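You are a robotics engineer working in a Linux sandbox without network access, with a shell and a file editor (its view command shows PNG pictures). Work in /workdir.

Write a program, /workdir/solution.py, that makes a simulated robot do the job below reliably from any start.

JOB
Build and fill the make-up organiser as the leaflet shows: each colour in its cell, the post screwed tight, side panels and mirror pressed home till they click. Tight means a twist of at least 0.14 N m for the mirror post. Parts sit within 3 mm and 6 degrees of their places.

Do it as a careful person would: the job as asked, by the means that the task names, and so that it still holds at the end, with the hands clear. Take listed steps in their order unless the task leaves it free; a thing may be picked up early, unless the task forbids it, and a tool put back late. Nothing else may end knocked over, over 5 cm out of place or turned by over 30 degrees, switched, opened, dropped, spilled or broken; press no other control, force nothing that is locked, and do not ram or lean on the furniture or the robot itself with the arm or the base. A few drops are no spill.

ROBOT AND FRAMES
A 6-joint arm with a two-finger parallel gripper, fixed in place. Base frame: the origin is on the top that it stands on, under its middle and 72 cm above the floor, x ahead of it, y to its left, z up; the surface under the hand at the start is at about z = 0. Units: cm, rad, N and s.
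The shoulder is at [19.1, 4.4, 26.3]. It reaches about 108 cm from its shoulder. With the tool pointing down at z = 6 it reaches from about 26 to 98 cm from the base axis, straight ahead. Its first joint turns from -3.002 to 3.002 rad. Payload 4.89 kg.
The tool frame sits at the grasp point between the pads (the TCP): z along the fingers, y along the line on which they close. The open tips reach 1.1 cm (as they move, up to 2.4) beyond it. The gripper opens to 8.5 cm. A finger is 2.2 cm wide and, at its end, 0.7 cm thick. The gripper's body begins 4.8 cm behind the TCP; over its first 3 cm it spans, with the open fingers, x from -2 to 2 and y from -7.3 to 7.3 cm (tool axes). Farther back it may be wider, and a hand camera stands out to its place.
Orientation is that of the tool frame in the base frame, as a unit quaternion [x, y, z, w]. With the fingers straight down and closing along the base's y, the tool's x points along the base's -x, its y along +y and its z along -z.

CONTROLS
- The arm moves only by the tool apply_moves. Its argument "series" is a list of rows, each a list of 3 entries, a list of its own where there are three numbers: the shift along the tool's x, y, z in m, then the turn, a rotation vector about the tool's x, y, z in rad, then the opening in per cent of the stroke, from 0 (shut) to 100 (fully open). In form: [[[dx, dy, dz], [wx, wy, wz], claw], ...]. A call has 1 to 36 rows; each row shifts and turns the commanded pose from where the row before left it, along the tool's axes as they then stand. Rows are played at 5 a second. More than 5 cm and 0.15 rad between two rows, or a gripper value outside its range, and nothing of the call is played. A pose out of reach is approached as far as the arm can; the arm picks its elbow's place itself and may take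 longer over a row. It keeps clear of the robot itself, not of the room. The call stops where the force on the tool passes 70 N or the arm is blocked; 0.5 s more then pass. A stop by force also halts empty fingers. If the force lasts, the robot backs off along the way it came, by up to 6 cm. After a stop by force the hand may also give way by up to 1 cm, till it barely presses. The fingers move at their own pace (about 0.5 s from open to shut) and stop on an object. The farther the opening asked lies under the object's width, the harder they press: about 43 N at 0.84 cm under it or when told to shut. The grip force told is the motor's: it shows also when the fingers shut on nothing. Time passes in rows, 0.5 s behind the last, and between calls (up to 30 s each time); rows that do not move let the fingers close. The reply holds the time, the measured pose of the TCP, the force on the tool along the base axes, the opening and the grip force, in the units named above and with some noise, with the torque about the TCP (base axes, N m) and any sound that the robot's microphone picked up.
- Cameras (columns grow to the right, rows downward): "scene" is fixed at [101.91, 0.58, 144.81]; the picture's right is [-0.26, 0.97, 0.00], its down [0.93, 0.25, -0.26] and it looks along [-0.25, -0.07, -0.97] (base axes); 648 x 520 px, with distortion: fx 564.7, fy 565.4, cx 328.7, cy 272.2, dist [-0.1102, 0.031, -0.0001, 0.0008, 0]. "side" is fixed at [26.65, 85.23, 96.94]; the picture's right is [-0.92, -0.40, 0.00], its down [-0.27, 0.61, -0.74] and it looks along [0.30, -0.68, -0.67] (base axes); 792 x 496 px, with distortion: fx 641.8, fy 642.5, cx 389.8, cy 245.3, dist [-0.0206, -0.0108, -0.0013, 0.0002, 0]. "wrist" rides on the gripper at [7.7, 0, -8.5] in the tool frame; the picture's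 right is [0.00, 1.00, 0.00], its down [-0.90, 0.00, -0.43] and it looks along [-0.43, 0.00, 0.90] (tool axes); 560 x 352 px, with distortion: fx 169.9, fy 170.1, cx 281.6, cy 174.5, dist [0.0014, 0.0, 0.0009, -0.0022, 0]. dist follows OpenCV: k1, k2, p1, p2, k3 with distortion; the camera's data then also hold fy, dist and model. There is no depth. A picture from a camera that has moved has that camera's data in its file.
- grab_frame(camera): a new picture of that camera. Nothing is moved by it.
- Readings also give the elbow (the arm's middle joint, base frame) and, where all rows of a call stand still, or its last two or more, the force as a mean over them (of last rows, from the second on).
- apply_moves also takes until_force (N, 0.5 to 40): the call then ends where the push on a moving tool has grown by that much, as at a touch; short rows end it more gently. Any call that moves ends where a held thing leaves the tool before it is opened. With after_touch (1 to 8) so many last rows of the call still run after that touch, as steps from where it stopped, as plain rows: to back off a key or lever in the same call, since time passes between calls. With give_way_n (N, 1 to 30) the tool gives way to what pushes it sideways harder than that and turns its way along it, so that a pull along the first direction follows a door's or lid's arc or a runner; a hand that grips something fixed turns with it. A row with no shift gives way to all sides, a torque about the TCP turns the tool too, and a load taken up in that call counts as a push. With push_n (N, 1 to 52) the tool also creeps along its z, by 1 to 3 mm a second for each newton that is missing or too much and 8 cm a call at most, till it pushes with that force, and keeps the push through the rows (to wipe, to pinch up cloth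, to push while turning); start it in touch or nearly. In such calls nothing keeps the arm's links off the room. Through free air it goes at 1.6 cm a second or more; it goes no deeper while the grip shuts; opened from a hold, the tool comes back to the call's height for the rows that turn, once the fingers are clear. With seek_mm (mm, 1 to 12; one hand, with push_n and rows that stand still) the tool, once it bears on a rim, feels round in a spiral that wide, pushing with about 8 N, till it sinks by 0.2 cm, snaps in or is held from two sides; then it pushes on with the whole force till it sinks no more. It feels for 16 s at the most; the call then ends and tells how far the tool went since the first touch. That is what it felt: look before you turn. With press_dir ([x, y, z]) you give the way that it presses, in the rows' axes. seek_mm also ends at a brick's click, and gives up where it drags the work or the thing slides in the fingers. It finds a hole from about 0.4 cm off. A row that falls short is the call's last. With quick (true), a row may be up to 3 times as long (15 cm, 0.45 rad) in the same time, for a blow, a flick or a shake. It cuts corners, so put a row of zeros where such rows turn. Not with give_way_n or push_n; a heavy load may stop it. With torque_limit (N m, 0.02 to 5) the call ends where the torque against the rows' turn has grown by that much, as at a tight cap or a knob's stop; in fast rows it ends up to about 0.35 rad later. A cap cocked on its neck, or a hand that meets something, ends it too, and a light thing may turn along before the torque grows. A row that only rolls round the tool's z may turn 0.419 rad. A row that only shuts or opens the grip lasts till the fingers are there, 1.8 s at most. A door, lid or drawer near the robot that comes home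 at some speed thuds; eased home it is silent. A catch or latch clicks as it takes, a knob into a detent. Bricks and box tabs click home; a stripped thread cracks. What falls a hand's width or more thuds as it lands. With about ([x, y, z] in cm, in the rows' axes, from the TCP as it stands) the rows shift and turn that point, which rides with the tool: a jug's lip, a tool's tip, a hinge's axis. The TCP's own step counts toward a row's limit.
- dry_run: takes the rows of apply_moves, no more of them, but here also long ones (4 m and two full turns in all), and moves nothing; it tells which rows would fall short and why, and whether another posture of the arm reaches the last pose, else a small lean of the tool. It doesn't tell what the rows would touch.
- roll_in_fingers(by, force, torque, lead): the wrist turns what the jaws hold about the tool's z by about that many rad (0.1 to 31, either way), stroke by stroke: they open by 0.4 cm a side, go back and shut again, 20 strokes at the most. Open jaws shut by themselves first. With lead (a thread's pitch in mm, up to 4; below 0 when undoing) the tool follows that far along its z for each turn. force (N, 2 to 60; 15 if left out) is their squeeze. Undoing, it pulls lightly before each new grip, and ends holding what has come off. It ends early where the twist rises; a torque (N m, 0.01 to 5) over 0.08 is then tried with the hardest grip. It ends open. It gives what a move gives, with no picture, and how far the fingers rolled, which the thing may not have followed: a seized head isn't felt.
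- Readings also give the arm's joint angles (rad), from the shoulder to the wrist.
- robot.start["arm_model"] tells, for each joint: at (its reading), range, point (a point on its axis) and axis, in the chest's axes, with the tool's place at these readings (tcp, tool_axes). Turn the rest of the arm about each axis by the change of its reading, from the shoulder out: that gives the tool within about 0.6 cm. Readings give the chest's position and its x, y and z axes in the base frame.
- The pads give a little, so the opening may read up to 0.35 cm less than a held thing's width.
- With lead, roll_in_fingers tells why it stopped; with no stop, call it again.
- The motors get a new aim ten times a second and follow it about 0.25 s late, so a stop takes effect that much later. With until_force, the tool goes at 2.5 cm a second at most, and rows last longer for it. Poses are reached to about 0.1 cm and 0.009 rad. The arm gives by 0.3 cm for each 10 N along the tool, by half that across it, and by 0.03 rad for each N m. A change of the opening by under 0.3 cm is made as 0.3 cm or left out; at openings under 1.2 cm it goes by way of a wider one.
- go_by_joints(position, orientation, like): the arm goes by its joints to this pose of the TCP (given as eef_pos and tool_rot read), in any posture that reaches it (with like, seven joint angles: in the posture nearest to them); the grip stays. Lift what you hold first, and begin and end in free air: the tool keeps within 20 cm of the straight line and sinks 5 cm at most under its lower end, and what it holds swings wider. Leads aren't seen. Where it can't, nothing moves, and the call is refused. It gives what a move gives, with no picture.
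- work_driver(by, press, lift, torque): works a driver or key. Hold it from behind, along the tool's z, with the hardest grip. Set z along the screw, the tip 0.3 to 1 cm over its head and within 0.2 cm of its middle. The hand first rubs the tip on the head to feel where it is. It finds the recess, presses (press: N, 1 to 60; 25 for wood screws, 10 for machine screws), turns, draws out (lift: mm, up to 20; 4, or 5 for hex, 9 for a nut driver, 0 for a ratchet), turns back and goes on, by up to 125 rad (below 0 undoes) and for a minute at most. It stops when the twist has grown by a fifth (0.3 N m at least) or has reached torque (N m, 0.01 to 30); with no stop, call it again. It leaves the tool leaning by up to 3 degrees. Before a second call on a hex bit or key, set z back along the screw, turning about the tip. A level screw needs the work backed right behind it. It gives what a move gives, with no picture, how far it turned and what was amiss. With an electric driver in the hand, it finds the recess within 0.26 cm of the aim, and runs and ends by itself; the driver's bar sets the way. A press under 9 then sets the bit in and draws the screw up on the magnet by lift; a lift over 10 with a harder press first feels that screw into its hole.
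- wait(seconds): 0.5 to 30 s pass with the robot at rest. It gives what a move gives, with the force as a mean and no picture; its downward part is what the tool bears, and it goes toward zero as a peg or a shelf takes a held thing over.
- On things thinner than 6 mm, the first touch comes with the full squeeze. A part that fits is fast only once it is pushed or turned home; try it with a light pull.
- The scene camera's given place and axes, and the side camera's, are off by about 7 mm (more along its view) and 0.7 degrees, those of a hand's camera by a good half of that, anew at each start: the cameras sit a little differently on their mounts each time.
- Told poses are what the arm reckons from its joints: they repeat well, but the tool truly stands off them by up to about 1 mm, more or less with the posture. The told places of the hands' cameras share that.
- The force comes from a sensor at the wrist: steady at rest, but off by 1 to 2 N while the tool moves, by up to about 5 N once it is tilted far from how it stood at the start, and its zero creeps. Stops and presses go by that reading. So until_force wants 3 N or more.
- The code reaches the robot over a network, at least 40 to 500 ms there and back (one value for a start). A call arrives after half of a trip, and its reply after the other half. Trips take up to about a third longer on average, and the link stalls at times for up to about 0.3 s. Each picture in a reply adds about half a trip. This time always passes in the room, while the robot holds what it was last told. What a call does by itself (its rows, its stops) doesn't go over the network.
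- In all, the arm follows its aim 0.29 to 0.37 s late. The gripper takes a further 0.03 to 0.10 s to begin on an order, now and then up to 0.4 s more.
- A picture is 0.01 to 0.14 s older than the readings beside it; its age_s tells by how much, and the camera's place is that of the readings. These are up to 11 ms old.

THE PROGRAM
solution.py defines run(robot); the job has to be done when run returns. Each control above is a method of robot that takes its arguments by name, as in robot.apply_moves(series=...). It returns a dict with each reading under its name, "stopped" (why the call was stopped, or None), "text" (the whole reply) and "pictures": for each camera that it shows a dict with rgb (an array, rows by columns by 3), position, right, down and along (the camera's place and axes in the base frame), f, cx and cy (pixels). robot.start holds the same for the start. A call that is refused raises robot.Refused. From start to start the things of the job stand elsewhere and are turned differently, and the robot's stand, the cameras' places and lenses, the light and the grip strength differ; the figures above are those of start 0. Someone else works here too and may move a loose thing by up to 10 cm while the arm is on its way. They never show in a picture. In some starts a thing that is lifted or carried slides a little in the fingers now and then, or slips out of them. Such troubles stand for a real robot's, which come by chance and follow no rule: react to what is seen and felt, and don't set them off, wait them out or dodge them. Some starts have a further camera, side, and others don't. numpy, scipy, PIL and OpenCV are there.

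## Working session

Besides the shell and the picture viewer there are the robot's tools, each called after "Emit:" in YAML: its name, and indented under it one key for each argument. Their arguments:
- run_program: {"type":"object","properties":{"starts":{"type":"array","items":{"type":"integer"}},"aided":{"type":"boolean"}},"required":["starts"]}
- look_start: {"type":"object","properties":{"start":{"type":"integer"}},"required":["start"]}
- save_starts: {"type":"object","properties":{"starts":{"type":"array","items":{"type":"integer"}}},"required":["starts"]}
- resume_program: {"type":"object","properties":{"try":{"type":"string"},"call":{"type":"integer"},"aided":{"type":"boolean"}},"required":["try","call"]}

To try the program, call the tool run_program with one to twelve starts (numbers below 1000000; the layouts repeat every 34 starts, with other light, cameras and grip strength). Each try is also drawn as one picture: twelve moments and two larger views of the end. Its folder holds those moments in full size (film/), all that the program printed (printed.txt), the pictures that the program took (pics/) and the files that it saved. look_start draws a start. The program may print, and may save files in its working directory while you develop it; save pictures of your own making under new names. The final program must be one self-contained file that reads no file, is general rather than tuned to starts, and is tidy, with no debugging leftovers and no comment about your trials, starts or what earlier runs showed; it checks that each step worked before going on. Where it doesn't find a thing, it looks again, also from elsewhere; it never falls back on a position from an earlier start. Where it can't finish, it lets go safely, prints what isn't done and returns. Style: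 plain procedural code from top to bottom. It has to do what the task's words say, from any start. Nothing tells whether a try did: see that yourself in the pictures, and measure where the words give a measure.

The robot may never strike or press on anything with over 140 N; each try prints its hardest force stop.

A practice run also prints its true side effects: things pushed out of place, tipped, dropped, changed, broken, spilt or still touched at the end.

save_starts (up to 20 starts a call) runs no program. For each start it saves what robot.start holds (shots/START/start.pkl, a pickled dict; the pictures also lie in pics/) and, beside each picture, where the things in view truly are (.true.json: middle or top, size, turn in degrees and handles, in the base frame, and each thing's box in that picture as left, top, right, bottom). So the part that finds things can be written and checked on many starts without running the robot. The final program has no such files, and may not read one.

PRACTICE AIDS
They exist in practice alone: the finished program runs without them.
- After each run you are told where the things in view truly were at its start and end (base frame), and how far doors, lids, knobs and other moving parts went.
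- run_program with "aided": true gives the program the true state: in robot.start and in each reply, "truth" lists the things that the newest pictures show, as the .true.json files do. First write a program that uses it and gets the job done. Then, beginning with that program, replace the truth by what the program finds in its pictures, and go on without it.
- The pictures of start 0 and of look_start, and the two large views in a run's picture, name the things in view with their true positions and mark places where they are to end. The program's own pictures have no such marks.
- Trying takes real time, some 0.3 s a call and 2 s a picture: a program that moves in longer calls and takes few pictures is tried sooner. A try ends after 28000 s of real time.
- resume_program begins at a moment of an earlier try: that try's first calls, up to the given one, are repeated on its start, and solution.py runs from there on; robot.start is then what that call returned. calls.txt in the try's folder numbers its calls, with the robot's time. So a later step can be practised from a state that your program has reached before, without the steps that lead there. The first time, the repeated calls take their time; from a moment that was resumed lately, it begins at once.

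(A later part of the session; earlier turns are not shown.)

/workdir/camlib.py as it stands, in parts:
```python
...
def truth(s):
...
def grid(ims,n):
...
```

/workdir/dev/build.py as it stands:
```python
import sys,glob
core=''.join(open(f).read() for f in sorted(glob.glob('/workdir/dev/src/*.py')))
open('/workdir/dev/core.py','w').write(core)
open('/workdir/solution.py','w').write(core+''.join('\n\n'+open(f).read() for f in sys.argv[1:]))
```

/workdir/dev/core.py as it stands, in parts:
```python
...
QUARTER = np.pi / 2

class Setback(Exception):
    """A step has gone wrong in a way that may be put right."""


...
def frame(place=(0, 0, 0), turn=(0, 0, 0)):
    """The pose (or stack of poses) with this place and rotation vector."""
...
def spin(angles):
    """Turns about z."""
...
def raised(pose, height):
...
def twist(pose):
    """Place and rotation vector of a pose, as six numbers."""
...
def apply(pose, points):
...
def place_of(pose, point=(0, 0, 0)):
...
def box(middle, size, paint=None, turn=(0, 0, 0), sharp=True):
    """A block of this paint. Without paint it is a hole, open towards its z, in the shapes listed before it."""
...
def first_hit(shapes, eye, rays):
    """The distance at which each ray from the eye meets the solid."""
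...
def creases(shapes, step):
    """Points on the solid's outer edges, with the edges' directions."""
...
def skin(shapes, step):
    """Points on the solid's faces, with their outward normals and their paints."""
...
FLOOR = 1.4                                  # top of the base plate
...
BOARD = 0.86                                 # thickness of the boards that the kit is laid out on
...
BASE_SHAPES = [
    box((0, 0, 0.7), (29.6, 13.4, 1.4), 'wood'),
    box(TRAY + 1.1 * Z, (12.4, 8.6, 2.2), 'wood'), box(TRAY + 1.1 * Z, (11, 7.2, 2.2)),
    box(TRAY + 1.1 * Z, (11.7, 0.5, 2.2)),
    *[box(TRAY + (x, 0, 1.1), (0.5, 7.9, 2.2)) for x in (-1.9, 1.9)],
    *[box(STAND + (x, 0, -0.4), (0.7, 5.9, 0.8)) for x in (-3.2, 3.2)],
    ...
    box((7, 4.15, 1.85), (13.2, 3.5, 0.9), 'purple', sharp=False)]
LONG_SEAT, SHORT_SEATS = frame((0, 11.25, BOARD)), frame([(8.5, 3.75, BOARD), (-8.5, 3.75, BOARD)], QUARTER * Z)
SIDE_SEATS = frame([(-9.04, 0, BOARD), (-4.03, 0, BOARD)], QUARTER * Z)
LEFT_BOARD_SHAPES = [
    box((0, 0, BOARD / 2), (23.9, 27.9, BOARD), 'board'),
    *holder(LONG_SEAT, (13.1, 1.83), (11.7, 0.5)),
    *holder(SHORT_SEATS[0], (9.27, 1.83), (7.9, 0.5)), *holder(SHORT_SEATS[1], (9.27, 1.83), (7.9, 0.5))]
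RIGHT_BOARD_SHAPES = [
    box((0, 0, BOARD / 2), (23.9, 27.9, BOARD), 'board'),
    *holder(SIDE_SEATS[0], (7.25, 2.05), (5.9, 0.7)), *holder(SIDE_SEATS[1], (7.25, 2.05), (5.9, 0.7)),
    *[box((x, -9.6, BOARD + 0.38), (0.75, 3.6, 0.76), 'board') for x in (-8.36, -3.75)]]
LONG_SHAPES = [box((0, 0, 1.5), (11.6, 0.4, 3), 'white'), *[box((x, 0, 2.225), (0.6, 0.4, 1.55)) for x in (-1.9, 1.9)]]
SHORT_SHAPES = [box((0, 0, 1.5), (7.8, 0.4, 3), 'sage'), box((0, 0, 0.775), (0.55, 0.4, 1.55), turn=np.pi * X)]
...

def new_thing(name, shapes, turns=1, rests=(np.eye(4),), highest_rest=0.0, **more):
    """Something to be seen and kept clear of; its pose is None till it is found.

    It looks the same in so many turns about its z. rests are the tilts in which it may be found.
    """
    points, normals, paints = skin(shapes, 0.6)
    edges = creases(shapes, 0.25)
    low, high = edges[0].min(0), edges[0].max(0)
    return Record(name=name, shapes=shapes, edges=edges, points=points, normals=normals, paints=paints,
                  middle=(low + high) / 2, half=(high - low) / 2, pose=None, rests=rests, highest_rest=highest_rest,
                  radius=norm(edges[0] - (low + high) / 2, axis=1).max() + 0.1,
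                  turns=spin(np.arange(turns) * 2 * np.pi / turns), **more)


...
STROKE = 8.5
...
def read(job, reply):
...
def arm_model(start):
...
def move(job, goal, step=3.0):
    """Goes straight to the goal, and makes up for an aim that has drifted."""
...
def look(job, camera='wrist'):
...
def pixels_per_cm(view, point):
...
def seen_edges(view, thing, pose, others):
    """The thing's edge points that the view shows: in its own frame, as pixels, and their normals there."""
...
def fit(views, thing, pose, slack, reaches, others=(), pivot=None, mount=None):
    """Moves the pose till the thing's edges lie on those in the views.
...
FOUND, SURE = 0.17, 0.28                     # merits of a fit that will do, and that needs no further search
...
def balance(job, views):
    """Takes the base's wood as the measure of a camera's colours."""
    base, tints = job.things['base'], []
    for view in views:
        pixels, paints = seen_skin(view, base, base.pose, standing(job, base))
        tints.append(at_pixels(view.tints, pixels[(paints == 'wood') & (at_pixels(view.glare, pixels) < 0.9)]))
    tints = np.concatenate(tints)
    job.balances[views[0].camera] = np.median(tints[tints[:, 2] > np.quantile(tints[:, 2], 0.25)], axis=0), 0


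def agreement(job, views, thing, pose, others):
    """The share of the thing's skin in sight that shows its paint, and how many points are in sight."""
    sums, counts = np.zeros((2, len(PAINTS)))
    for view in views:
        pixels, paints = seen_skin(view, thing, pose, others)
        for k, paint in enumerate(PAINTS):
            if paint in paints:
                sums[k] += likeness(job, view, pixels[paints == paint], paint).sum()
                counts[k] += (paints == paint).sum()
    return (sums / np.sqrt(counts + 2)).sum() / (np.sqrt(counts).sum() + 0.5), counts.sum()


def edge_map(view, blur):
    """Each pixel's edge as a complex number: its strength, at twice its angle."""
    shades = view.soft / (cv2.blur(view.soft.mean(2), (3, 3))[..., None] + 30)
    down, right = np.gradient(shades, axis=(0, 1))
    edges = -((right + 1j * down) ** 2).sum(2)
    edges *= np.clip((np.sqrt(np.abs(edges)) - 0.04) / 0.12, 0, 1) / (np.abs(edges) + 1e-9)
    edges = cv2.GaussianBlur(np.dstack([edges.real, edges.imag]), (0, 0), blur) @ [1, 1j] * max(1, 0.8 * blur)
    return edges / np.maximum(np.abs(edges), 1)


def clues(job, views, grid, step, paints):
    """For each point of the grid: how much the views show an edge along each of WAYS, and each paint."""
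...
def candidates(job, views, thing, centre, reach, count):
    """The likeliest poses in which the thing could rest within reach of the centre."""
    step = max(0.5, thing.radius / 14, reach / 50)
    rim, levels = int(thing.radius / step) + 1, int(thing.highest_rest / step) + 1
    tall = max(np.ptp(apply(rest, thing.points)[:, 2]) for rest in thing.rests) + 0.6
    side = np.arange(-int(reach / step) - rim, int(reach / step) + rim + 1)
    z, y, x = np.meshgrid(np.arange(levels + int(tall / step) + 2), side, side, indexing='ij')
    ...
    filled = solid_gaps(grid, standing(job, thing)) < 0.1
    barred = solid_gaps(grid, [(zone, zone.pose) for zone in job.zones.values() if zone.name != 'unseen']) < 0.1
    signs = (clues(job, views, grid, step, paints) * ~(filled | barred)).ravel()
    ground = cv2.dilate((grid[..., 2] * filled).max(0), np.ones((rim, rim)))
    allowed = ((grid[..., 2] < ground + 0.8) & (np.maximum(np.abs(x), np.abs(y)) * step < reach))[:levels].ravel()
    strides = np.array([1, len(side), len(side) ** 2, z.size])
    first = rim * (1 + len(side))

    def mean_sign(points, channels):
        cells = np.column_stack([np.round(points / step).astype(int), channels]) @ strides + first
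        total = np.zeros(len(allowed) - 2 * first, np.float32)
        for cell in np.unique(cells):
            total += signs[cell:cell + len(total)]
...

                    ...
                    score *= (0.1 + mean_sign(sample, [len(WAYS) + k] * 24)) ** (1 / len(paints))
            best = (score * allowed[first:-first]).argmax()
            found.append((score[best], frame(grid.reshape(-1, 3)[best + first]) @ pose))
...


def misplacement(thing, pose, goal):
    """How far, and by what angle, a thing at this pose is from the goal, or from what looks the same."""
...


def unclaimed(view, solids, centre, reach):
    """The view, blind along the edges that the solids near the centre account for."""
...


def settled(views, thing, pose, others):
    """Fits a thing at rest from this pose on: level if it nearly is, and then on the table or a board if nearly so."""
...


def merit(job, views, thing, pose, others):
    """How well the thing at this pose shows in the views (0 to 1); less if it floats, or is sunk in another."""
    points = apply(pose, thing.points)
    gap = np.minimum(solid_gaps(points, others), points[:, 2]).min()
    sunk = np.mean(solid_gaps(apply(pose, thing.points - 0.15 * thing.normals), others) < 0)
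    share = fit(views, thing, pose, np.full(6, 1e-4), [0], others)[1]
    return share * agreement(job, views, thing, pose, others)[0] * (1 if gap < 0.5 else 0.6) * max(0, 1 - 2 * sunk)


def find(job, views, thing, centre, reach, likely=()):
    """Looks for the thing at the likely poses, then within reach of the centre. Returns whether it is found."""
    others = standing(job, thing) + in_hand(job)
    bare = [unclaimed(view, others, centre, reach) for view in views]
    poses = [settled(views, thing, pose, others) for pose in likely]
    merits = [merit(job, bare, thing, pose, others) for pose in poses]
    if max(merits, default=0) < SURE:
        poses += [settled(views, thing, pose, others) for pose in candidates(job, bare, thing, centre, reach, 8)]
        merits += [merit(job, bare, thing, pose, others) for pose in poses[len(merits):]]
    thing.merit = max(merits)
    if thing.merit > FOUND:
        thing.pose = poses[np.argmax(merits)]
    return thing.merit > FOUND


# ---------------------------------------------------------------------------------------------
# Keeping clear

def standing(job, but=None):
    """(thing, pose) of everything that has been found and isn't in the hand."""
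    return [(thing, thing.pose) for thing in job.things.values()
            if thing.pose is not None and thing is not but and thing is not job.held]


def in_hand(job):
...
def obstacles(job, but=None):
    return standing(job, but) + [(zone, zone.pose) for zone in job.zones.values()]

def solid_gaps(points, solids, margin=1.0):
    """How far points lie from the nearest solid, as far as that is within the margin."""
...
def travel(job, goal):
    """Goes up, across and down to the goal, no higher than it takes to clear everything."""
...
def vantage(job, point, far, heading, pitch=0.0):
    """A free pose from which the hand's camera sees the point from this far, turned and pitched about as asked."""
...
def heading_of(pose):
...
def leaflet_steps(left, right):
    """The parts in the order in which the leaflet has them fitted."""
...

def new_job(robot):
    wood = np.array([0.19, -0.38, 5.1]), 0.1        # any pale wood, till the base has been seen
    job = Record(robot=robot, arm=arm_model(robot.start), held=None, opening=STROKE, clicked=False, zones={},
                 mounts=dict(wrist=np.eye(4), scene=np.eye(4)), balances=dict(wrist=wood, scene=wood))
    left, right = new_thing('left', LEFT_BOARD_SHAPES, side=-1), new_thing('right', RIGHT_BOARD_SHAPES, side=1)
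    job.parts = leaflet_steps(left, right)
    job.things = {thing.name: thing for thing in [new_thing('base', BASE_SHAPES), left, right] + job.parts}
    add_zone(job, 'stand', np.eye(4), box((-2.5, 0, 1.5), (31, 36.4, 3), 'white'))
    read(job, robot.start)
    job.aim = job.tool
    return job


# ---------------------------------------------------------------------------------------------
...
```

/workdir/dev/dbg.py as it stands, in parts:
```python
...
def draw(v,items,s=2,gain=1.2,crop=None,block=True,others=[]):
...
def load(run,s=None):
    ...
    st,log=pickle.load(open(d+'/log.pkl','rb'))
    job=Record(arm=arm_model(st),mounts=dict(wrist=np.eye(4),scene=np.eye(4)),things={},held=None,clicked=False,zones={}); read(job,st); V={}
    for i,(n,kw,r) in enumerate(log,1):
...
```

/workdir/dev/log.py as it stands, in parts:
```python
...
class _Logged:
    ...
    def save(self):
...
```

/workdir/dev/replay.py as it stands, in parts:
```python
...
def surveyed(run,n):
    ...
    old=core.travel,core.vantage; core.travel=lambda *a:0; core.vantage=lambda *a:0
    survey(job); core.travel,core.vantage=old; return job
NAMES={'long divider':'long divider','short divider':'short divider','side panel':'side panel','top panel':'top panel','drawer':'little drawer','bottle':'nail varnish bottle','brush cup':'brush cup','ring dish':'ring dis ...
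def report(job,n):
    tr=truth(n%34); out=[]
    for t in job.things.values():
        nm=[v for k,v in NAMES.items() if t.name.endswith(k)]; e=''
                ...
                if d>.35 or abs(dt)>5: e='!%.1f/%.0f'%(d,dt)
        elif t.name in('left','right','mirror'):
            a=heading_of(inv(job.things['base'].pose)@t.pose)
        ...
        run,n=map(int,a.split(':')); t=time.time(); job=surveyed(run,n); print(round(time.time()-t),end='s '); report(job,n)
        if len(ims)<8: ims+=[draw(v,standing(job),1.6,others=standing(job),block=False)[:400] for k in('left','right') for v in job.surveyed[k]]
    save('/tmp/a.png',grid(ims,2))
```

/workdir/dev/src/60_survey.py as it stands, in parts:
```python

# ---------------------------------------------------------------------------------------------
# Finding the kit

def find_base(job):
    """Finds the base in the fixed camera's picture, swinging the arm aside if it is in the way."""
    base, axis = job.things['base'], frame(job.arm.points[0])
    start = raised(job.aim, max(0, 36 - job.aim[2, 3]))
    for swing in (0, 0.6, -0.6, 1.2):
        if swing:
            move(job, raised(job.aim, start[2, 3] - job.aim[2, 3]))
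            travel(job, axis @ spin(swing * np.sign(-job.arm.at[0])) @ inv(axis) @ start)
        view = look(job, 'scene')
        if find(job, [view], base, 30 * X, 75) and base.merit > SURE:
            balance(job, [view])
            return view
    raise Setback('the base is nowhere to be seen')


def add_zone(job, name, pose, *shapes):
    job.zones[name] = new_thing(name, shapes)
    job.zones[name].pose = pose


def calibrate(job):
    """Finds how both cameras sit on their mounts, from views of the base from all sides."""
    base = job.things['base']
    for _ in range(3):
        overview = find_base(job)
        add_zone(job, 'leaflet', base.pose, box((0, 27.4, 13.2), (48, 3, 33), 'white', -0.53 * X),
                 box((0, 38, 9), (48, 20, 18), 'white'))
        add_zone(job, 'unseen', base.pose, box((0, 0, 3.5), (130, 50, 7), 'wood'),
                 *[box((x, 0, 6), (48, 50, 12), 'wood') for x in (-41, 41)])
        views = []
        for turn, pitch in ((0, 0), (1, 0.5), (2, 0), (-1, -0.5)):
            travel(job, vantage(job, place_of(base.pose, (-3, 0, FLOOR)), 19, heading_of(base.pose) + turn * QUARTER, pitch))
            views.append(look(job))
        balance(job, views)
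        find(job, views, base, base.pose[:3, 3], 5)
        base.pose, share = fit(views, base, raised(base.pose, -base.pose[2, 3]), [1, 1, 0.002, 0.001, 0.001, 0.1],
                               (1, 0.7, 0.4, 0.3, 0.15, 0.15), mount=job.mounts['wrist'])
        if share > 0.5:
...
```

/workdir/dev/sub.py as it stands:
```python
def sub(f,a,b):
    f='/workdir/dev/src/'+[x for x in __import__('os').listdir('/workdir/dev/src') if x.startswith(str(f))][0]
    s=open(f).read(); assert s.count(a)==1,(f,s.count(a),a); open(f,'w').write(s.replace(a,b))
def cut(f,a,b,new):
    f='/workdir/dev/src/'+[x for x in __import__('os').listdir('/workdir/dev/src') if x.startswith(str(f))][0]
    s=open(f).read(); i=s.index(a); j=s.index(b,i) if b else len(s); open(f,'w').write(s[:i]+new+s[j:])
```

```bash
cd /workdir/dev; python - <<'E'
from sub import *
# ---- search: ground under a point, prior for likely poses, leaflet as a solid thing
cut('45','def settled(','def merit(','''def ground(point, solids):
    """The height of what lies under the point."""
    drops = [first_hit(thing.shapes, place_of(inv(pose), point), -pose[2:3, :3])[0] for thing, pose in solids]
    return point[2] - min(drops + [point[2]])


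def settled(views, thing, pose, others):
    """Fits a thing at rest from this pose on: level if it nearly is, and then on the ground if it nearly is."""
    centred = frame(thing.middle)
    slack = [1, 1, 1, 0.2, 0.2, 0.2] if len(thing.rests) > 1 else [2, 2, 0.01, 0.001, 0.001, 0.2]
    pose, _ = fit(views, thing, pose, slack, (0.9, 0.6, 0.3, 0.15), others, pose @ centred)
    if len(thing.turns) > 2 and abs(pose[2, 2]) < 0.99:
        pose = pose @ spin(-np.arctan2(pose[2, 0], pose[2, 1]))
    up = pose[2, :3]
    if np.sort(np.abs(up))[1] < 0.07:
        pose = pose @ centred @ frame(turn=np.cross(np.round(up), up)) @ inv(centred)
        floor = ground(place_of(pose, thing.middle), others) if len(thing.rests) > 1 else 0
        sink = apply(pose, thing.edges[0])[:, 2].min() - floor
        pose = raised(pose, -sink * (abs(sink) < 0.25))
        slack = [1, 1, 0.003 if abs(sink) < 0.25 else 1, 0.001, 0.001, 0.1]
        pose, _ = fit(views, thing, pose, slack, (0.3, 0.15), others, frame(place_of(pose, thing.middle)))
    return pose


''')
sub('45',"merits = [merit(job, bare, thing, pose, others) for pose in poses]\n","merits = [1.4 * merit(job, bare, thing, pose, others) for pose in poses]\n")
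sub('45',"""    barred = solid_gaps(grid, [(zone, zone.pose) for zone in job.zones.values() if zone.name != 'unseen']) < 0.1
    signs = (clues(job, views, grid, step, paints) * ~(filled | barred)).ravel()
""","""    signs = (clues(job, views, grid, step, paints) * ~filled).ravel()
""")
sub('45',"    ground = cv2.dilate((grid[..., 2] * filled).max(0), np.ones((rim, rim)))\n    allowed = ((grid[..., 2] < ground + 0.8)","    tops = cv2.dilate((grid[..., 2] * filled).max(0), np.ones((rim, rim)))\n    allowed = ((grid[..., 2] < tops + 0.8)")
sub('50',"return standing(job, but) + [(zone, zone.pose) for zone in job.zones.values()]","return standing(job, but) + job.unseen")
sub('20',"LONG_SHAPES = ","""LEAFLET_SHAPES = [box((0, 27.4, 13.2), (48, 3, 33), 'white', -0.53 * X), box((0, 38, 9), (48, 20, 18), 'white')]
ROBOT_STAND_SHAPES = [box((-2.5, 0, 1.5), (31, 36.4, 3), 'white')]
UNSEEN_SHAPES = [box((0, 0, 3.5), (130, 50, 7), 'wood'), *[box((x, 0, 6), (48, 50, 12), 'wood') for x in (-41, 41)]]
LONG_SHAPES = """)
sub('10','def new_thing' if False else 'class Setback(Exception):','class Setback(Exception):')
sub('20',"rests=(np.eye(4),), highest_rest=0.0, **more):","rests=(np.eye(4),), highest_rest=0.0, pose=None, **more):")
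sub('20',"half=(high - low) / 2, pose=None, rests=rests, highest_rest=highest_rest,","half=(high - low) / 2, pose=pose, merit=0.0,\n                  rests=rests, highest_rest=highest_rest,")
sub('20',"    points, normals, paints = skin(shapes, 0.6)\n    edges = creases(shapes, 0.25)\n","    coarse = 1 if max(shape.half.max() for shape in shapes) < 15 else 8\n    points, normals, paints = skin(shapes, 0.6 * coarse)\n    edges = creases(shapes, 0.25 * coarse)\n")
cut('55','def new_job(',None,'''def new_job(robot):
    wood = np.array([0.19, -0.38, 5.1]), 0.1        # any pale wood, till the base has been seen
    job = Record(robot=robot, arm=arm_model(robot.start), held=None, opening=STROKE, clicked=False, unseen=[],
                 mounts=dict(wrist=np.eye(4), scene=np.eye(4)), balances=dict(wrist=wood, scene=wood),
                 base=new_thing('base', BASE_SHAPES), leaflet=new_thing('leaflet', LEAFLET_SHAPES),
                 boards=[new_thing('left board', LEFT_BOARD_SHAPES, side=-1),
                         new_thing('right board', RIGHT_BOARD_SHAPES, side=1)])
    job.parts = leaflet_steps(*job.boards)
    job.things = [new_thing('stand', ROBOT_STAND_SHAPES, pose=np.eye(4)), job.base, job.leaflet, *job.boards, *job.parts]
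    read(job, robot.start)
    job.aim = job.tool
    return job
''')
sub('50',"for thing in job.things.values()\n","for thing in job.things\n")
sub('45',"base, tints = job.things['base'], []","base, tints = job.base, []")
open('src/60_survey.py','w').write('''

# ---------------------------------------------------------------------------------------------
# Finding the kit

def find_base(job):
    """Finds the base in the fixed camera's picture, swinging the arm aside if it is in the way."""
    axis = frame(job.arm.points[0])
    start = raised(job.aim, max(0, 36 - job.aim[2, 3]))
    for swing in (0, 0.6, -0.6, 1.2):
        if swing:
            move(job, raised(job.aim, start[2, 3] - job.aim[2, 3]))
            travel(job, axis @ spin(swing * np.sign(-job.arm.at[0])) @ inv(axis) @ start)
        view = look(job, 'scene')
        if find(job, [view], job.base, 30 * X, 75) and job.base.merit > SURE:
            balance(job, [view])
            return view
    raise Setback('the base is nowhere to be seen')


def calibrate(job):
    """Finds how both cameras sit on their mounts, from views of the base from all sides."""
    base = job.base
    for _ in range(3):
        overview = find_base(job)
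        job.leaflet.pose = base.pose
        job.unseen = [(new_thing('unseen', UNSEEN_SHAPES), base.pose)]
        views = []
        for turn, pitch in ((0, 0), (1, 0.5), (2, 0), (-1, -0.5)):
            travel(job, vantage(job, place_of(base.pose, (-3, 0, FLOOR)), 19, heading_of(base.pose) + turn * QUARTER, pitch))
            views.append(look(job))
        balance(job, views)
        find(job, views, base, base.pose[:3, 3], 5)
        base.pose, share = fit(views, base, raised(base.pose, -base.pose[2, 3]), [1, 1, 0.002, 0.001, 0.001, 0.1],
                               (1, 0.7, 0.4, 0.3, 0.15, 0.15), mount=job.mounts['wrist'])
        if share > 0.5:
            balance(job, views)
            fit([overview], base, base.pose, np.full(6, 1e-5), (3, 2, 1.2, 0.7, 0.4, 0.4), mount=job.mounts['scene'])
            job.layout = job.leaflet.pose = base.pose
            return
        job.mounts['wrist'][:] = np.eye(4)
    raise Setback('the base does not show clearly')


def survey(job):
    """Finds the boards to either side of the base, and the parts on and around them."""
    views = {-1: [], 1: []}
    for side in (1, -1):
        for x, y in ((23, -13), (37, -4)):
            spot = place_of(job.layout, (x * side, y, BOARD))
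            travel(job, vantage(job, spot, 27, heading_of(job.layout) + QUARTER))
            views[side].append(look(job))
        views[-side].append(look(job, 'scene'))
    job.surveyed = views
    job.unseen = []
    for board in job.boards:
        seen, beside = views[board.side], place_of(job.layout, 30 * board.side * X)
        if find(job, seen, board, beside, 15) and board.pose[:3, 0] @ job.layout[:3, 0] < 0:
            find(job, seen, board, beside, 15, [board.pose @ spin(np.pi)])
        for part in sorted(job.parts, key=lambda part: not len(part.seats)):
            if part.board is board:
                find(job, seen, part, beside, 26, [] if board.pose is None else [board.pose @ seat for seat in part.seats])
''')
s=open('replay.py').read()
s=s.replace("    survey(job);","    calibrate(job); survey(job);").replace("job.things.values()","job.things[3:]").replace("job.things['base']","job.base").replace("('left','right','mirror')","('left board','right board','mirror')").replace("for k in('left','right') for v in job.surveyed[k]","for k in(-1,1) for v in job.surveyed[k] if v.camera=='wrist'")
open('replay.py','w').write(s)
s=open('dbg.py').read()
s=s.replace("things={},held=None,clicked=False,zones={}","things=[],held=None,clicked=False,unseen=[]")
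open('dbg.py','w').write(s)
E
python build.py; python replay.py 10:22 10:33 10:12
```

```text
46s 22 lefboa 52 rigboa 34 londiv 21!19.2/14 lefsho 23!0.4/0 rigsho 3LOST lefsid 56 rigsid 81 toppan 60 dra 42 red 56 pin 33 ora 46 blu 26!3.3/-56 tea 48 yel 49 brucup 77 rindis 59 mirpos 60 mir 45
41s 33 lefboa 22 rigboa 28 londiv 18!20.4/168 lefsho 43 rigsho 16LOST lefsid 53 rigsid 45 toppan 37!0.5/-1 dra 36 red 38 pin 37 ora 23!2.9/3 blu 38 tea 35 yel 28!0.4/2 brucup 45 rindis 35 mirpos 43 mir 32
41s 12 lefboa 30 rigboa 32 londiv 29!38.6/0 lefsho 30!0.2/5 rigsho 23!0.2/5 lefsid 67 rigsid 68 toppan 37!0.2/9 dra 33 red 48 pin 28 ora 34 blu 45 tea 55 yel 47 brucup 73 rindis 54 mirpos 53 mir 23
```

```bash
cd /workdir/dev; cat > d2.py <<'E'
from replay import *
import os
ims=[]
for n in (22,12):
    f='/tmp/job%d.pkl'%n
    job=surveyed(10,n); job.robot=None; pickle.dump(job,open(f,'wb'))
E
python d2.py; cat > d3.py <<'E'
from replay import *
ims=[]
for n in (22,12):
    job=pickle.load(open('/tmp/job%d.pkl'%n,'rb')); b=job.boards[0]; V=job.surveyed[-1]
    for p in job.parts[:3]: p.pose=None
    tr=truth(n)
    for x in tr:
        if 'divider' in x['name']: print(x['name'],place_of(inv(b.pose),x['centre']))
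    for p in job.parts[:3]:
        o=standing(job,p); s=b.pose@p.seats[0]; q=settled(V,p,s,o); bare=[unclaimed(v,o,s[:3,3],26) for v in V]
        print(n,p.name,twist(inv(s)@q),[ (round(fit(W,p,r,np.full(6,1e-4),[0],o)[1],2),np.round(agreement(job,W,p,r,o),2)) for r in (s,q) for W in (V,bare)])
        for v in V:
            if v.camera=='wrist': ims.append(draw(v,[(p,q)],5,crop=440,others=o)[70:370,:300+140])
save('/tmp/a.png',grid(ims,4))
E
python d3.py
```

```text
long divider [ 0.044 10.495  2.403]
short divider [-8.461  3.022  2.406]
short divider [8.58  3.049 2.395]
22 long divider [-0.237 -1.3    0.604 -0.151  0.095  0.043] [(np.float64(0.15), array([  0.43, 254.  ])), (np.float64(0.0), array([0.01, 3.  ])), (np.float64(0.59), array([  0.58, 359.  ])), (np.float64(0.2), array([ 0.04, 66.  ]))]
22 left short divider [-0.347 -0.023 -0.001  0.001 -0.     0.005] [(np.float64(0.25), array([  0.49, 122.  ])), (np.float64(0.0), array([ 0.64, 11.  ])), (np.float64(0.36), array([  0.52, 122.  ])), (np.float64(0.24), array([ 0.71, 13.  ]))]
22 right short divider [0.136 0.279 0.098 0.101 0.009 0.007] [(np.float64(0.32), array([  0.69, 124.  ])), (np.float64(0.17), array([ 0.61, 17.  ])), (np.float64(0.34), array([  0.66, 140.  ])), (np.float64(0.0), array([ 0.57, 16.  ]))]
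long divider [ 0.01  10.992  2.396]
short divider [-8.47   3.469  2.406]
short divider [8.53  3.515 2.394]
12 long divider [-0.006 -0.333 -0.001 -0.     0.001 -0.004] [(np.float64(0.48), array([  0.83, 270.  ])), (np.float64(0.0), array([0.52, 2.  ])), (np.float64(0.65), array([  0.87, 270.  ])), (np.float64(0.0), array([0.6, 3. ]))]
12 left short divider [-0.335 -0.279 -0.008 -0.091  0.     0.002] [(np.float64(0.23), array([  0.54, 122.  ])), (np.float64(0.15), array([ 0.69, 13.  ])), (np.float64(0.64), array([  0.5, 134. ])), (np.float64(0.5), array([ 0.68, 15.  ]))]
12 right short divider [-0.249  0.271 -0.035  0.092 -0.     0.   ] [(np.float64(0.28), array([  0.8, 126. ])), (np.float64(0.0), array([ 0.51, 14.  ])), (np.float64(0.49), array([  0.75, 138.  ])), (np.float64(0.36), array([0.7, 7. ]))]
```

```bash
cd /workdir/dev; cat > d3.py <<'E'
from replay import *
ims=[]
for n in (22,12):
    job=pickle.load(open('/tmp/job%d.pkl'%n,'rb')); b=job.boards[0]; V=job.surveyed[-1]
    print(twist(inv(job.base.pose)@b.pose),twist(inv(job.base.pose)@job.boards[1].pose))
    for v in V:
        if v.camera=='wrist': ims.append(draw(v,[(b,b.pose)],3,block=False)[:800,450:1350])
save('/tmp/a.png',grid(ims,2))
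E
python d3.py
```

```text
[-30.256  -2.741  -0.029   0.001  -0.002   0.003] [30.545 -2.476  0.025  0.001 -0.     0.   ]
[-29.674  -3.633   0.028   0.      0.      0.025] [30.979 -1.656 -0.028 -0.001  0.001  0.007]
```

View /tmp/a.png

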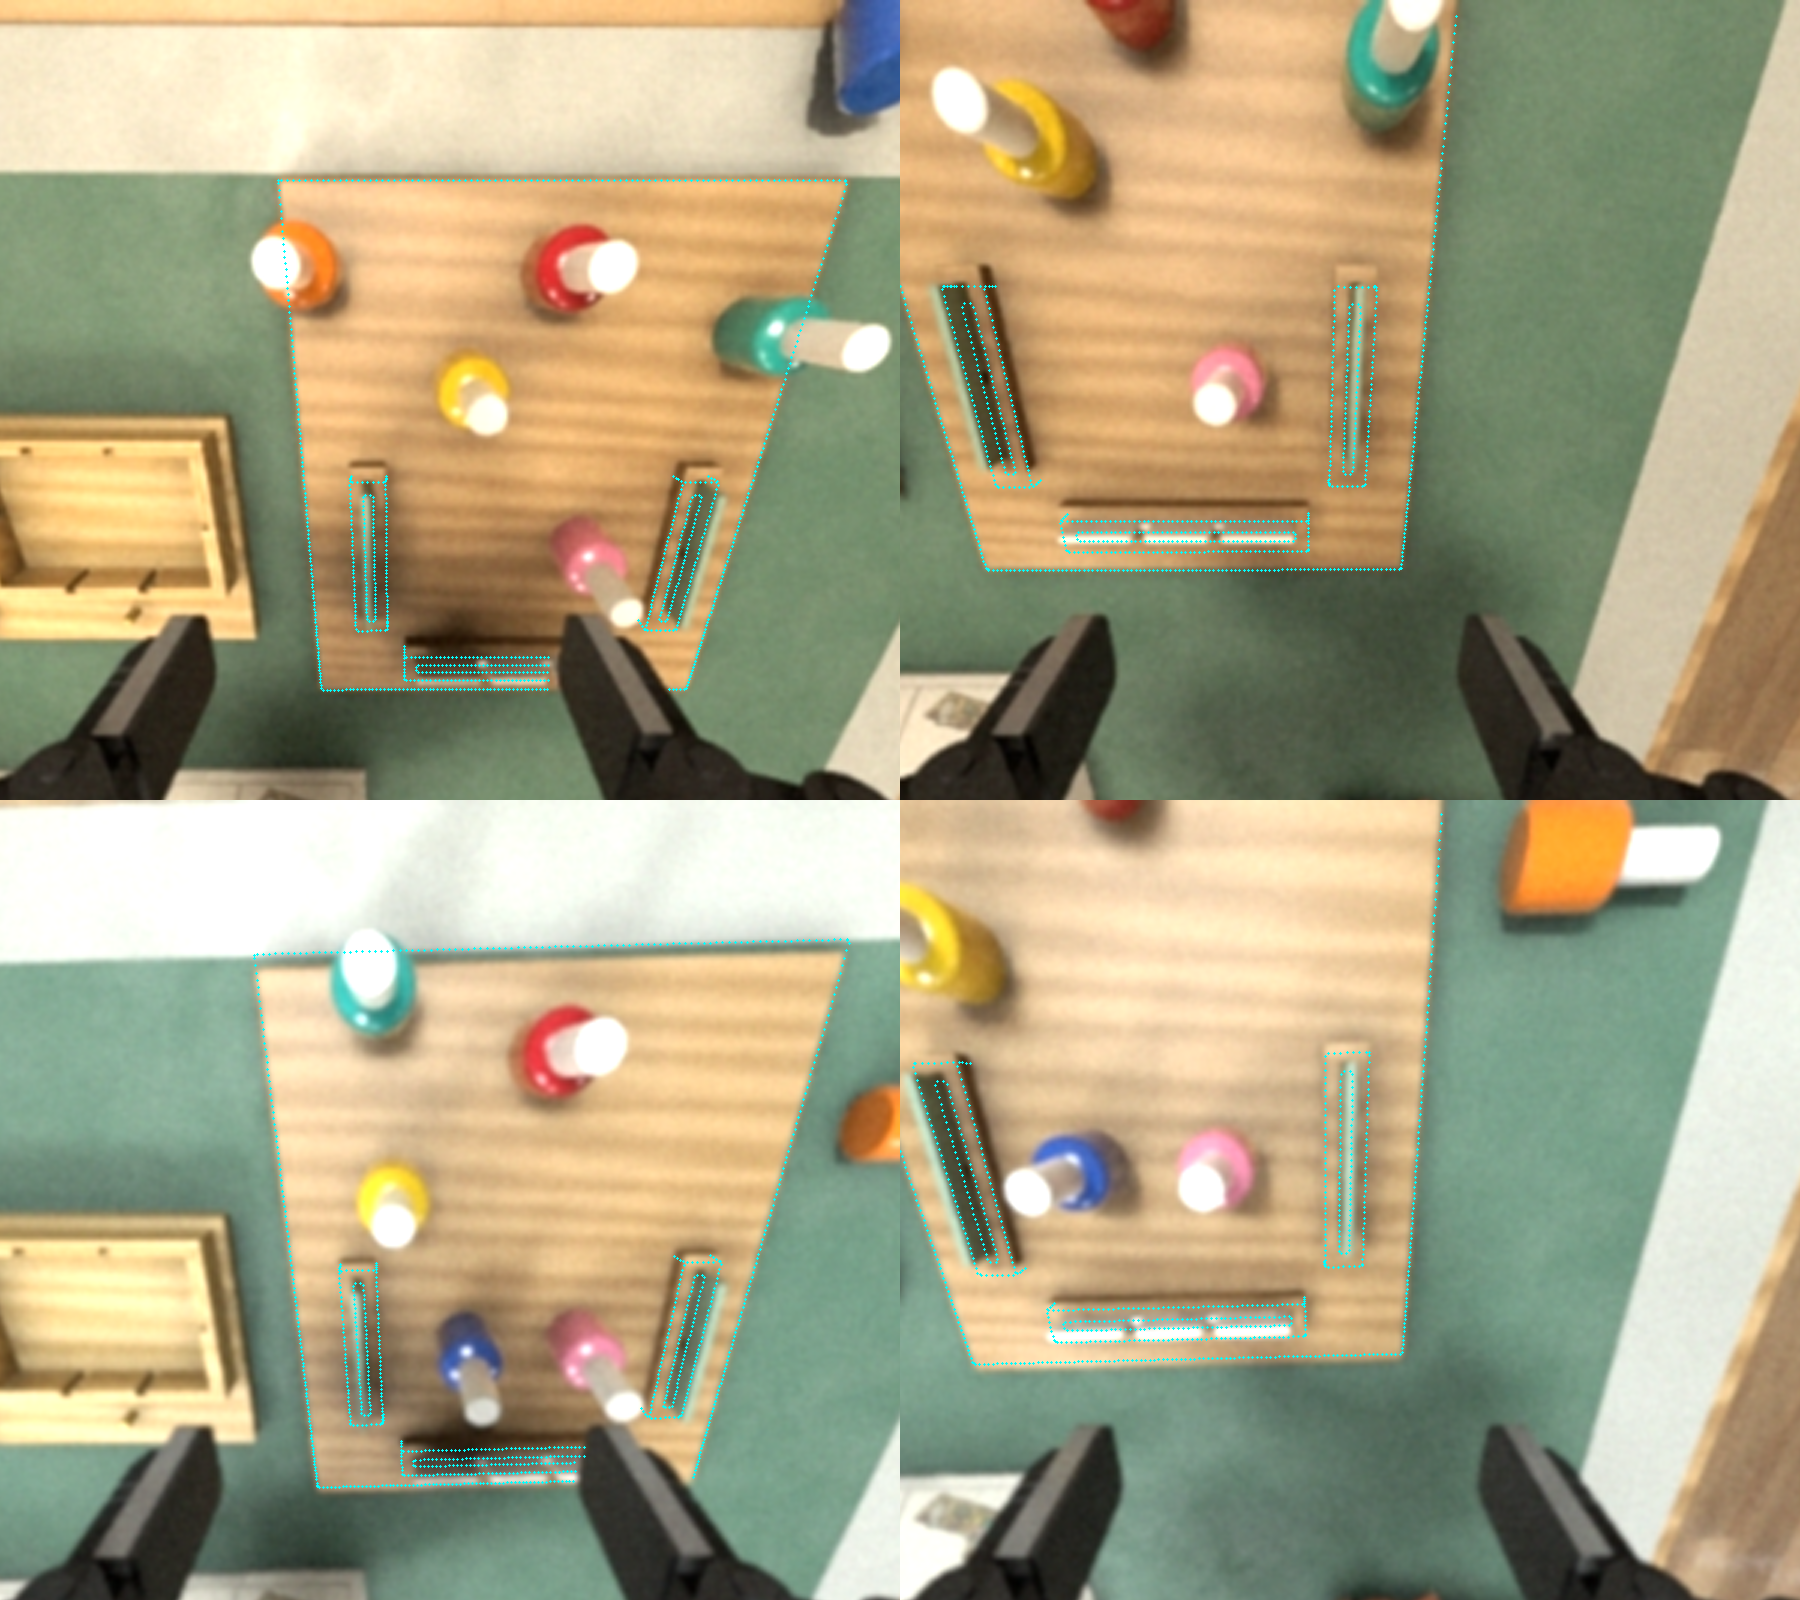

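```bash
cd /workdir/dev; python - <<'E'
from sub import *
sub('20',"frame((0, 11.25, BOARD)), frame([(8.5, 3.75, BOARD), (-8.5, 3.75, BOARD)], QUARTER * Z)","frame((0, 10.5, BOARD)), frame([(8.5, 3, BOARD), (-8.5, 3, BOARD)], QUARTER * Z)")
cut('45','def unclaimed(','def ground(','''def unclaimed(view, solids, centre, reach, hiding=()):
    """The view, blind along the edges that the solids within reach of the centre account for."""
    claimed = np.zeros(view.blocked.shape, np.uint8)
    solids = [solid for solid in solids if solid_gaps(centre[None], [solid], reach + 4) < reach + 4]
    for thing, pose in solids:
        column, row = np.round(seen_edges(view, thing, pose, solids + list(hiding))[1]).astype(int).T
        claimed[row, column] = 1
    size = 5 if pixels_per_cm(view, centre) > 8 else 3
    claimed = cv2.dilate(claimed, cv2.getStructuringElement(cv2.MORPH_ELLIPSE, (size, size)))
    return Record(**dict(vars(view), blocked=view.blocked * (1 - claimed)))


''')
cut('45','def merit(',None,'''def merit(job, views, thing, pose, others):
    """How well the thing at this pose shows in the views (0 to 1); less if it floats, or is sunk in another."""
    points = apply(pose, thing.points)
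    gap = np.minimum(solid_gaps(points, others), points[:, 2]).min()
    sunk = np.mean(solid_gaps(apply(pose, thing.points - 0.15 * thing.normals), others) < 0)
    worth = agreement(job, views, thing, pose, others)[0] * (1 if gap < 0.5 else 0.6) * max(0, 1 - 2 * sunk)
    if worth < FOUND:
        return worth / 2
    bare = [unclaimed(view, others, place_of(pose, thing.middle), thing.radius, [(thing, pose)]) for view in views]
    return worth * fit(bare, thing, pose, np.full(6, 1e-4), [0], others)[1]


def find(job, views, thing, centre, reach, likely=()):
    """Looks for the thing at the likely poses, then within reach of the centre. Returns whether it is found."""
    others = standing(job, thing) + in_hand(job)
    poses = [settled(views, thing, pose, others) for pose in likely]
    merits = [1.3 * merit(job, views, thing, pose, others) for pose in poses]
    if max(merits, default=0) < SURE:
        bare = [unclaimed(view, others, centre, 1.4 * reach) for view in views]
        poses += [settled(views, thing, pose, others) for pose in candidates(job, bare, thing, centre, reach, 8)]
        merits += [merit(job, views, thing, pose, others) for pose in poses[len(merits):]]
    thing.merit = max(merits)
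    if thing.merit > FOUND:
        thing.pose = poses[np.argmax(merits)]
    return thing.merit > FOUND
''')
E
python build.py; python replay.py 10:22 10:33 10:12
```

```text
37s 22 lefboa 41 rigboa 34 londiv 85 lefsho 49 rigsho 43!0.2/6 lefsid 61 rigsid 74 toppan 20!24.6/21 dra 42 red 56 pin 33 ora 49 blu 25!3.3/-56 tea 48 yel 49 brucup 78 rindis 59 mirpos 59 mir 41
40s 33 lefboa 26 rigboa 28 londiv 42 lefsho 60 rigsho 15LOST lefsid 58 rigsid 47 toppan 20!23.2/110 dra 37 red 38 pin 36 ora 26!2.9/6 blu 37 tea 35 yel 32!0.4/2 brucup 46 rindis 35 mirpos 44 mir 33
40s 12 lefboa 30 rigboa 32 londiv 38!0.4/9 lefsho 38 rigsho 15LOST lefsid 69 rigsid 67 toppan 37!0.2/161 dra 34 red 48 pin 29 ora 34 blu 46 tea 56 yel 47 brucup 74 rindis 54 mirpos 52 mir 42
```

```bash
cd /workdir/dev; sed -i 's/for n in (22,12)/for n in (22,12,33)/' d2.py; python d2.py; cat > d4.py <<'E'
from replay import *
def test(n,name,tn,side):
    job=pickle.load(open('/tmp/job%d.pkl'%n,'rb')); V=job.surveyed[side]; p=[p for p in job.parts if p.name==name][0]
    c=[x['centre'] for x in truth(n) if x['name']==tn]
    o=standing(job,p); centre=place_of(job.layout,30*side*X)
    bare=[unclaimed(v,o,centre,36) for v in V]
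    t=time.time(); C=candidates(job,bare,p,centre,26,14); print(n,name,round(time.time()-t,1))
    for q in C:
        s=settled(V,p,q,o)
        print('  ',place_of(inv(job.layout)@q,p.middle).round(1),round(q[2,2],1),'err %.1f->%.1f'%tuple(min(norm(place_of(r,p.middle)-x) for x in c) for r in(q,s)),'%.2f'%s[2,2],'merit %.2f'%merit(job,V,p,s,o))
test(22,'top panel','top panel',1); test(12,'top panel','top panel',1); test(12,'right short divider','short divider',-1)
E
python d4.py
```

```text
22 top panel 2.3
   [ 5.  -2.2  2.8] -1.0 err 24.2->24.2 -0.99 merit 0.20
   [ 5.4 -3.3  2.8] 1.0 err 23.2->23.6 0.99 merit 0.15
   [ 5.  -1.5  2.8] 1.0 err 24.7->24.7 0.99 merit 0.17
   [11.2 -3.3  2.3] -1.0 err 18.9->18.6 -1.00 merit 0.15
   [ 4.6 -2.6  3.6] 0.9 err 24.3->24.6 0.85 merit 0.20
   [ 8.7 -0.8  5.5] 0.5 err 22.8->22.7 0.48 merit 0.18
   [ 4.3 -3.   2.8] 1.0 err 24.3->24.9 1.00 merit 0.18
   [ 4.3 -3.7  2.3] -1.0 err 23.9->24.1 -0.97 merit 0.19
   [ 3.9 -2.6  2.3] -0.9 err 24.8->24.7 -0.91 merit 0.08
   [ 7.9 -0.8  4.1] 0.9 err 23.1->23.1 0.83 merit 0.15
   [ 23.8 -17.3   2.1] 0.9 err 0.7->0.2 0.98 merit 0.61
   [ 8.7 -0.8  3.4] -0.9 err 22.6->22.8 -0.82 merit 0.15
   [ 23.8 -17.3   1.7] 1.0 err 0.4->0.2 0.98 merit 0.60
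   [ 7.6 -4.1  5.4] 0.0 err 21.4->21.5 -0.00 merit 0.12
12 top panel 2.3
   [ 4.6 -3.8  2.3] 1.0 err 26.0->25.9 0.97 merit 0.12
   [ 4.6 -3.8  2.3] -1.0 err 26.0->25.9 -1.00 merit 0.26
   [ 28.3 -14.1   2.2] 1.0 err 0.4->0.4 1.00 merit 0.33
   [ 4.5 -1.2  2.8] 1.0 err 27.3->27.3 1.00 merit 0.18
   [ 5.1 -2.8  2.3] -1.0 err 26.0->27.0 -1.00 merit 0.11
   [ 5.1 -2.8  2.8] -0.9 err 26.0->26.0 -0.94 merit 0.16
   [12.9 -2.   3.1] 0.9 err 19.9->20.1 0.87 merit 0.09
   [ 28.3 -14.6   2.8] -1.0 err 0.8->0.2 -1.00 merit 0.38
   [10.8 -2.6  2.3] 1.0 err 21.2->21.2 0.99 merit 0.15
   [ 5.1 -2.3  3.8] 1.0 err 26.3->25.9 1.00 merit 0.12
   [12.4 -2.6  2.2] 1.0 err 19.9->20.5 0.99 merit 0.00
   [ 6.1 -2.2  3.6] 0.9 err 25.4->25.9 0.89 merit 0.15
   [ 4.6 -1.7  2.8] 1.0 err 27.0->27.1 1.00 merit 0.15
   [ 4.6 -3.3  2.3] -1.0 err 26.3->26.4 -1.00 merit 0.14
12 right short divider 1.8
   [-23.   11.1   1.4] -0.9 err 11.2->11.3 -0.87 merit 0.12
   [-17.6   1.4   2.6] 1.0 err 3.9->4.0 1.00 merit 0.05
   [-22.5  10.6   1.9] 0.9 err 10.6->10.4 0.86 merit 0.15
   [-25.6  11.    1.4] -0.9 err 11.8->12.8 -0.74 merit 0.06
   [-17.6   1.4   2.6] -1.0 err 3.9->3.8 -1.00 merit 0.05
   [-24.1  11.1   1.4] 0.9 err 11.4->11.7 0.89 merit 0.03
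   [-16.5   0.9   2.5] -0.5 err 4.8->4.8 -0.42 merit 0.06
   [-16.4  -1.2   2.5] -0.5 err 5.0->4.9 -0.44 merit 0.08
   [-16.4  -2.2   1.5] -0.5 err 5.4->5.5 -0.47 merit 0.14
   [-16.4  -2.2   1.4] -0.9 err 5.4->5.7 -0.41 merit 0.12
   [-16.4  -2.7   2.5] 0.5 err 5.6->5.5 0.45 merit 0.10
   [-41.6 -12.8   5. ] 0.0 err 13.1->13.0 -0.13 merit 0.14
   [-47.4  -9.3   2.1] 1.0 err 12.8->13.2 0.98 merit 0.07
   [-45.3  -9.3   1.5] -1.0 err 11.4->11.6 -1.00 merit 0.10
```

```bash
cd /workdir/dev; python - <<'E'
from sub import *
cut('45',"            best = (score * allowed","def misplacement(",'''            score *= allowed[first:-first]
            for _ in range(3):
                best = score.argmax()
                found.append((score[best], frame(places[best]) @ pose))
                score[np.abs(places[:, :2] - places[best, :2]).max(1) < 1.5 * thing.radius] = 0
    poses = []
    for _, pose in sorted(found, key=lambda pair: -pair[0]):
        apart = np.reshape([misplacement(thing, pose, other) for other in poses], (-1, 2))
        if (apart > (3 * step, 0.4)).any(1).all() and (apart[:, 0] < 1.5 * thing.radius).sum() < count / 2:
            poses.append(pose)
        if len(poses) == count:
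            break
    return poses


''')
sub('45',"    first = rim * (1 + len(side))\n","    first = rim * (1 + len(side))\n    places = grid.reshape(-1, 3)[first:len(allowed) - first].astype(np.float32)\n")
cut('45','def find(',None,'''def find(job, views, thing, centre, reach, likely=()):
    """Looks for the thing at the likely poses, then within reach of the centre. Returns whether it is found."""
    others = standing(job, thing) + in_hand(job)
    poses = [settled(views, thing, pose, others) for pose in likely]
    poses += [slid(views, thing, pose, others)[0] for pose in likely]
    merits = [1.3 * merit(job, views, thing, pose, others) for pose in poses]
    if max(merits, default=0) < SURE:
        bare = [unclaimed(view, others, centre, 1.4 * reach) for view in views]
        poses += [settled(views, thing, pose, others) for pose in candidates(job, bare, thing, centre, reach, 10)]
        merits += [merit(job, views, thing, pose, others) * (1.15 if pose[2, 2] > 0.95 else 1)
                   for pose in poses[len(merits):]]
    thing.merit = max(merits)
    if thing.merit > FOUND:
        thing.pose = poses[np.argmax(merits)]
    return thing.merit > FOUND
''')
cut('45','def settled(','def merit(','''def slid(views, thing, pose, others, reaches=(0.5, 0.3, 0.15)):
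    """Fits a thing by sliding and turning it on the level."""
    return fit(views, thing, pose, [1, 1, 0.002, 0.001, 0.001, 0.1], reaches, others, frame(place_of(pose, thing.middle)))


def settled(views, thing, pose, others):
    """Fits a thing at rest from this pose on: level if it nearly is, and then on the ground if it nearly is."""
    if len(thing.rests) == 1:
        return slid(views, thing, raised(pose, -pose[2, 3]), others, (1.5, 0.9, 0.6, 0.3, 0.15))[0]
    centred = frame(thing.middle)
    pose, _ = fit(views, thing, pose, [1, 1, 1, 0.2, 0.2, 0.2], (0.9, 0.6, 0.3, 0.15), others, pose @ centred)
    if len(thing.turns) > 2 and abs(pose[2, 2]) < 0.99:
        pose = pose @ spin(-np.arctan2(pose[2, 0], pose[2, 1]))
    up = pose[2, :3]
    if np.sort(np.abs(up))[1] < 0.07:
        pose = pose @ centred @ frame(turn=np.cross(np.round(up), up)) @ inv(centred)
        sink = apply(pose, thing.edges[0])[:, 2].min() - ground(place_of(pose, thing.middle), others)
        pose, _ = slid(views, thing, raised(pose, -sink * (abs(sink) < 0.25)), others, (0.3, 0.15))
    return pose


''')
E
python build.py; python replay.py 10:22 10:33 10:12
```

```text
147s 22 lefboa 47 rigboa 40 londiv 83 lefsho 47 rigsho 58 lefsid 61 rigsid 74 toppan 70 dra 48 red 64 pin 38 ora 56 blu 30 tea 10LOST yel 54 brucup 90 rindis 68 mirpos 68 mir 47
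145s 33 lefboa 39 rigboa 31 londiv 45!0.5/0 lefsho 54 rigsho 53 lefsid 64 rigsid 44 toppan 58!0.8/-2 dra 42 red 43 pin 42 ora 26!3.0/3 blu 43 tea 41 yel 32!0.4/2 brucup 40!1.9/156 rindis 40 mirpos 52 mir 39
153s 12 lefboa 34 rigboa 37 londiv 38!0.3/8 lefsho 25!0.2/5 rigsho 55 lefsid 69 rigsid 65 toppan 41!0.2/165 dra 41 red 55 pin 32 ora 34 blu 53 tea 16LOST yel 55 brucup 85 rindis 63 mirpos 60 mir 48
```

```bash
cd /workdir/dev; python - <<'E'
from sub import *
cut('45',"            score *= allowed","def misplacement(",'''            score = np.pad(score, first).reshape(allowed.shape) * allowed
            for _ in range(2):
                _, row, column = best = np.unravel_index(score.argmax(), score.shape)
                found.append((score[best], frame(grid[best]) @ pose))
                score[:, max(0, row - rim):row + rim, max(0, column - rim):column + rim] = 0
    poses = []
    for _, pose in sorted(found, key=lambda pair: -pair[0]):
        near = [other for other in poses if norm(place_of(other - pose, thing.middle)) < 1.5 * thing.radius]
        if len(poses) < count and len(near) < count / 2:
            if all(np.any(misplacement(thing, pose, other) > (3 * step, 0.4)) for other in near):
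                poses.append(pose)
    return poses


''')
sub('45',"    places = grid.reshape(-1, 3)[first:len(allowed) - first].astype(np.float32)\n","")
sub('45',"* step < reach))[:levels].ravel()","* step < reach))[:levels]")
sub('45',"np.zeros(len(allowed) - 2 * first, np.float32)","np.zeros(allowed.size - 2 * first, np.float32)")
E
python build.py; python d2.py; cat > d5.py <<'E'
exec(open('d4.py').read().split("test(22")[0])
test(22,'teal bottle','nail varnish bottle',-1); test(33,'brush cup','brush cup',1)
E
sed -i 's/26,14)/26,10)/' d4.py; python d5.py
```

```text
22 teal bottle 1.7
   [-21.2  25.    2.1] 0.0 err 27.6->27.9 -0.00 merit 0.02
   [-21.2  19.1   5.7] 0.0 err 22.4->22.4 -0.00 merit 0.06
   [-37.4 -11.    8.4] 0.9 err 4.6->4.0 0.88 merit 0.08
   [-39.2 -20.2   2.3] -0.5 err 3.1->2.9 -0.54 merit 0.09
   [-38.5 -10.7   6.6] 1.0 err 2.4->2.1 0.99 merit 0.04
   [-38.4 -21.    3.4] -0.9 err 3.7->2.5 -0.92 merit 0.11
   [-38.5 -10.7   6.9] 0.9 err 2.7->2.2 0.87 merit 0.04
   [-46.5 -17.3   1.5] 0.0 err 7.4->7.1 -0.08 merit 0.01
   [-21.6  26.1   1.5] 0.0 err 28.5->28.5 0.00 merit 0.04
   [-16.4 -21.7   1.5] 0.0 err 9.4->9.1 0.00 merit 0.10
33 brush cup 1.9
   [39.6  0.1  4.6] 1.0 err 0.4->0.4 1.00 merit 0.22
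   [41.   1.5  4.3] 0.9 err 1.9->1.9 0.92 merit 0.32
   [40.7  1.2  4.3] -0.9 err 1.4->1.9 -0.92 merit 0.40
   [41.   0.1  4.8] 0.9 err 1.6->1.3 0.94 merit 0.38
   [39.6  0.1  4.6] -1.0 err 0.4->0.6 -1.00 merit 0.30
   [ 34.2 -20.2   2.9] 0.0 err 21.3->21.7 -0.00 merit 0.11
   [ 36.  -19.8   2.9] 0.0 err 20.6->20.5 0.08 merit 0.11
   [ 34.9 -20.2   2.4] 0.0 err 21.2->20.9 -0.17 merit 0.12
   [ 33.4 -20.2   2.9] 0.0 err 21.5->21.2 -0.00 merit 0.08
   [ 18.7 -19.6   2.9] 0.0 err 28.8->28.9 -0.00 merit 0.12
```

```bash
cd /workdir/dev; python - <<'E'
from sub import *
cut('45',"    return (sums / np.sqrt(counts + 2))","def edge_map(",'''    weights = np.sqrt(counts)
    return np.exp(np.log((sums + 0.3) / (counts + 2) + 0.02) @ weights / (weights.sum() + 1e-9)), counts.sum()


''')
E
python build.py; cat > d3.py <<'E'
from replay import *
ims=[]
job=pickle.load(open('/tmp/job33.pkl','rb')); V=job.surveyed[1]
for name,tn in (('brush cup','brush cup'),('top panel','top panel')):
    p=[p for p in job.parts if p.name==name][0]; x=[x for x in truth(33) if x['name']==tn][0]
    q=frame(x['centre']-p.middle) if name=='brush cup' else p.pose
    print(x['centre'],place_of(p.pose,p.middle),x['size'])
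    o=standing(job,p)
    for v in V:
        ims.append(draw(v,[(p,q)],4,crop=400,others=o)); print(fit([v],p,q,np.full(6,1e-4),[0],o)[1],agreement(job,[v],p,q,o))
save('/tmp/a.png',grid(ims,3))
E
python d3.py
```

```text
[32.2, 14.5, 4.5] [30.53  14.804  3.573] [4.8, 4.8, 7.2]
0.13060036012701431 (np.float64(0.9242160581976098), np.float64(186.0))
0.9034710252964421 (np.float64(0.9124764129648155), np.float64(141.0))
0.3426602573991457 (np.float64(0.8792846166322139), np.float64(206.0))
[54.6, 16.3, 1.7] [54.645 16.447  0.965] [8.8, 5.8, 1.4]
0.6807075659779858 (np.float64(0.9840483991989118), np.float64(231.0))
3.8505397801185395e-10 (np.float64(1.0), np.float64(0.0))
0.6992844355779315 (np.float64(0.9244193206702552), np.float64(218.0))
```

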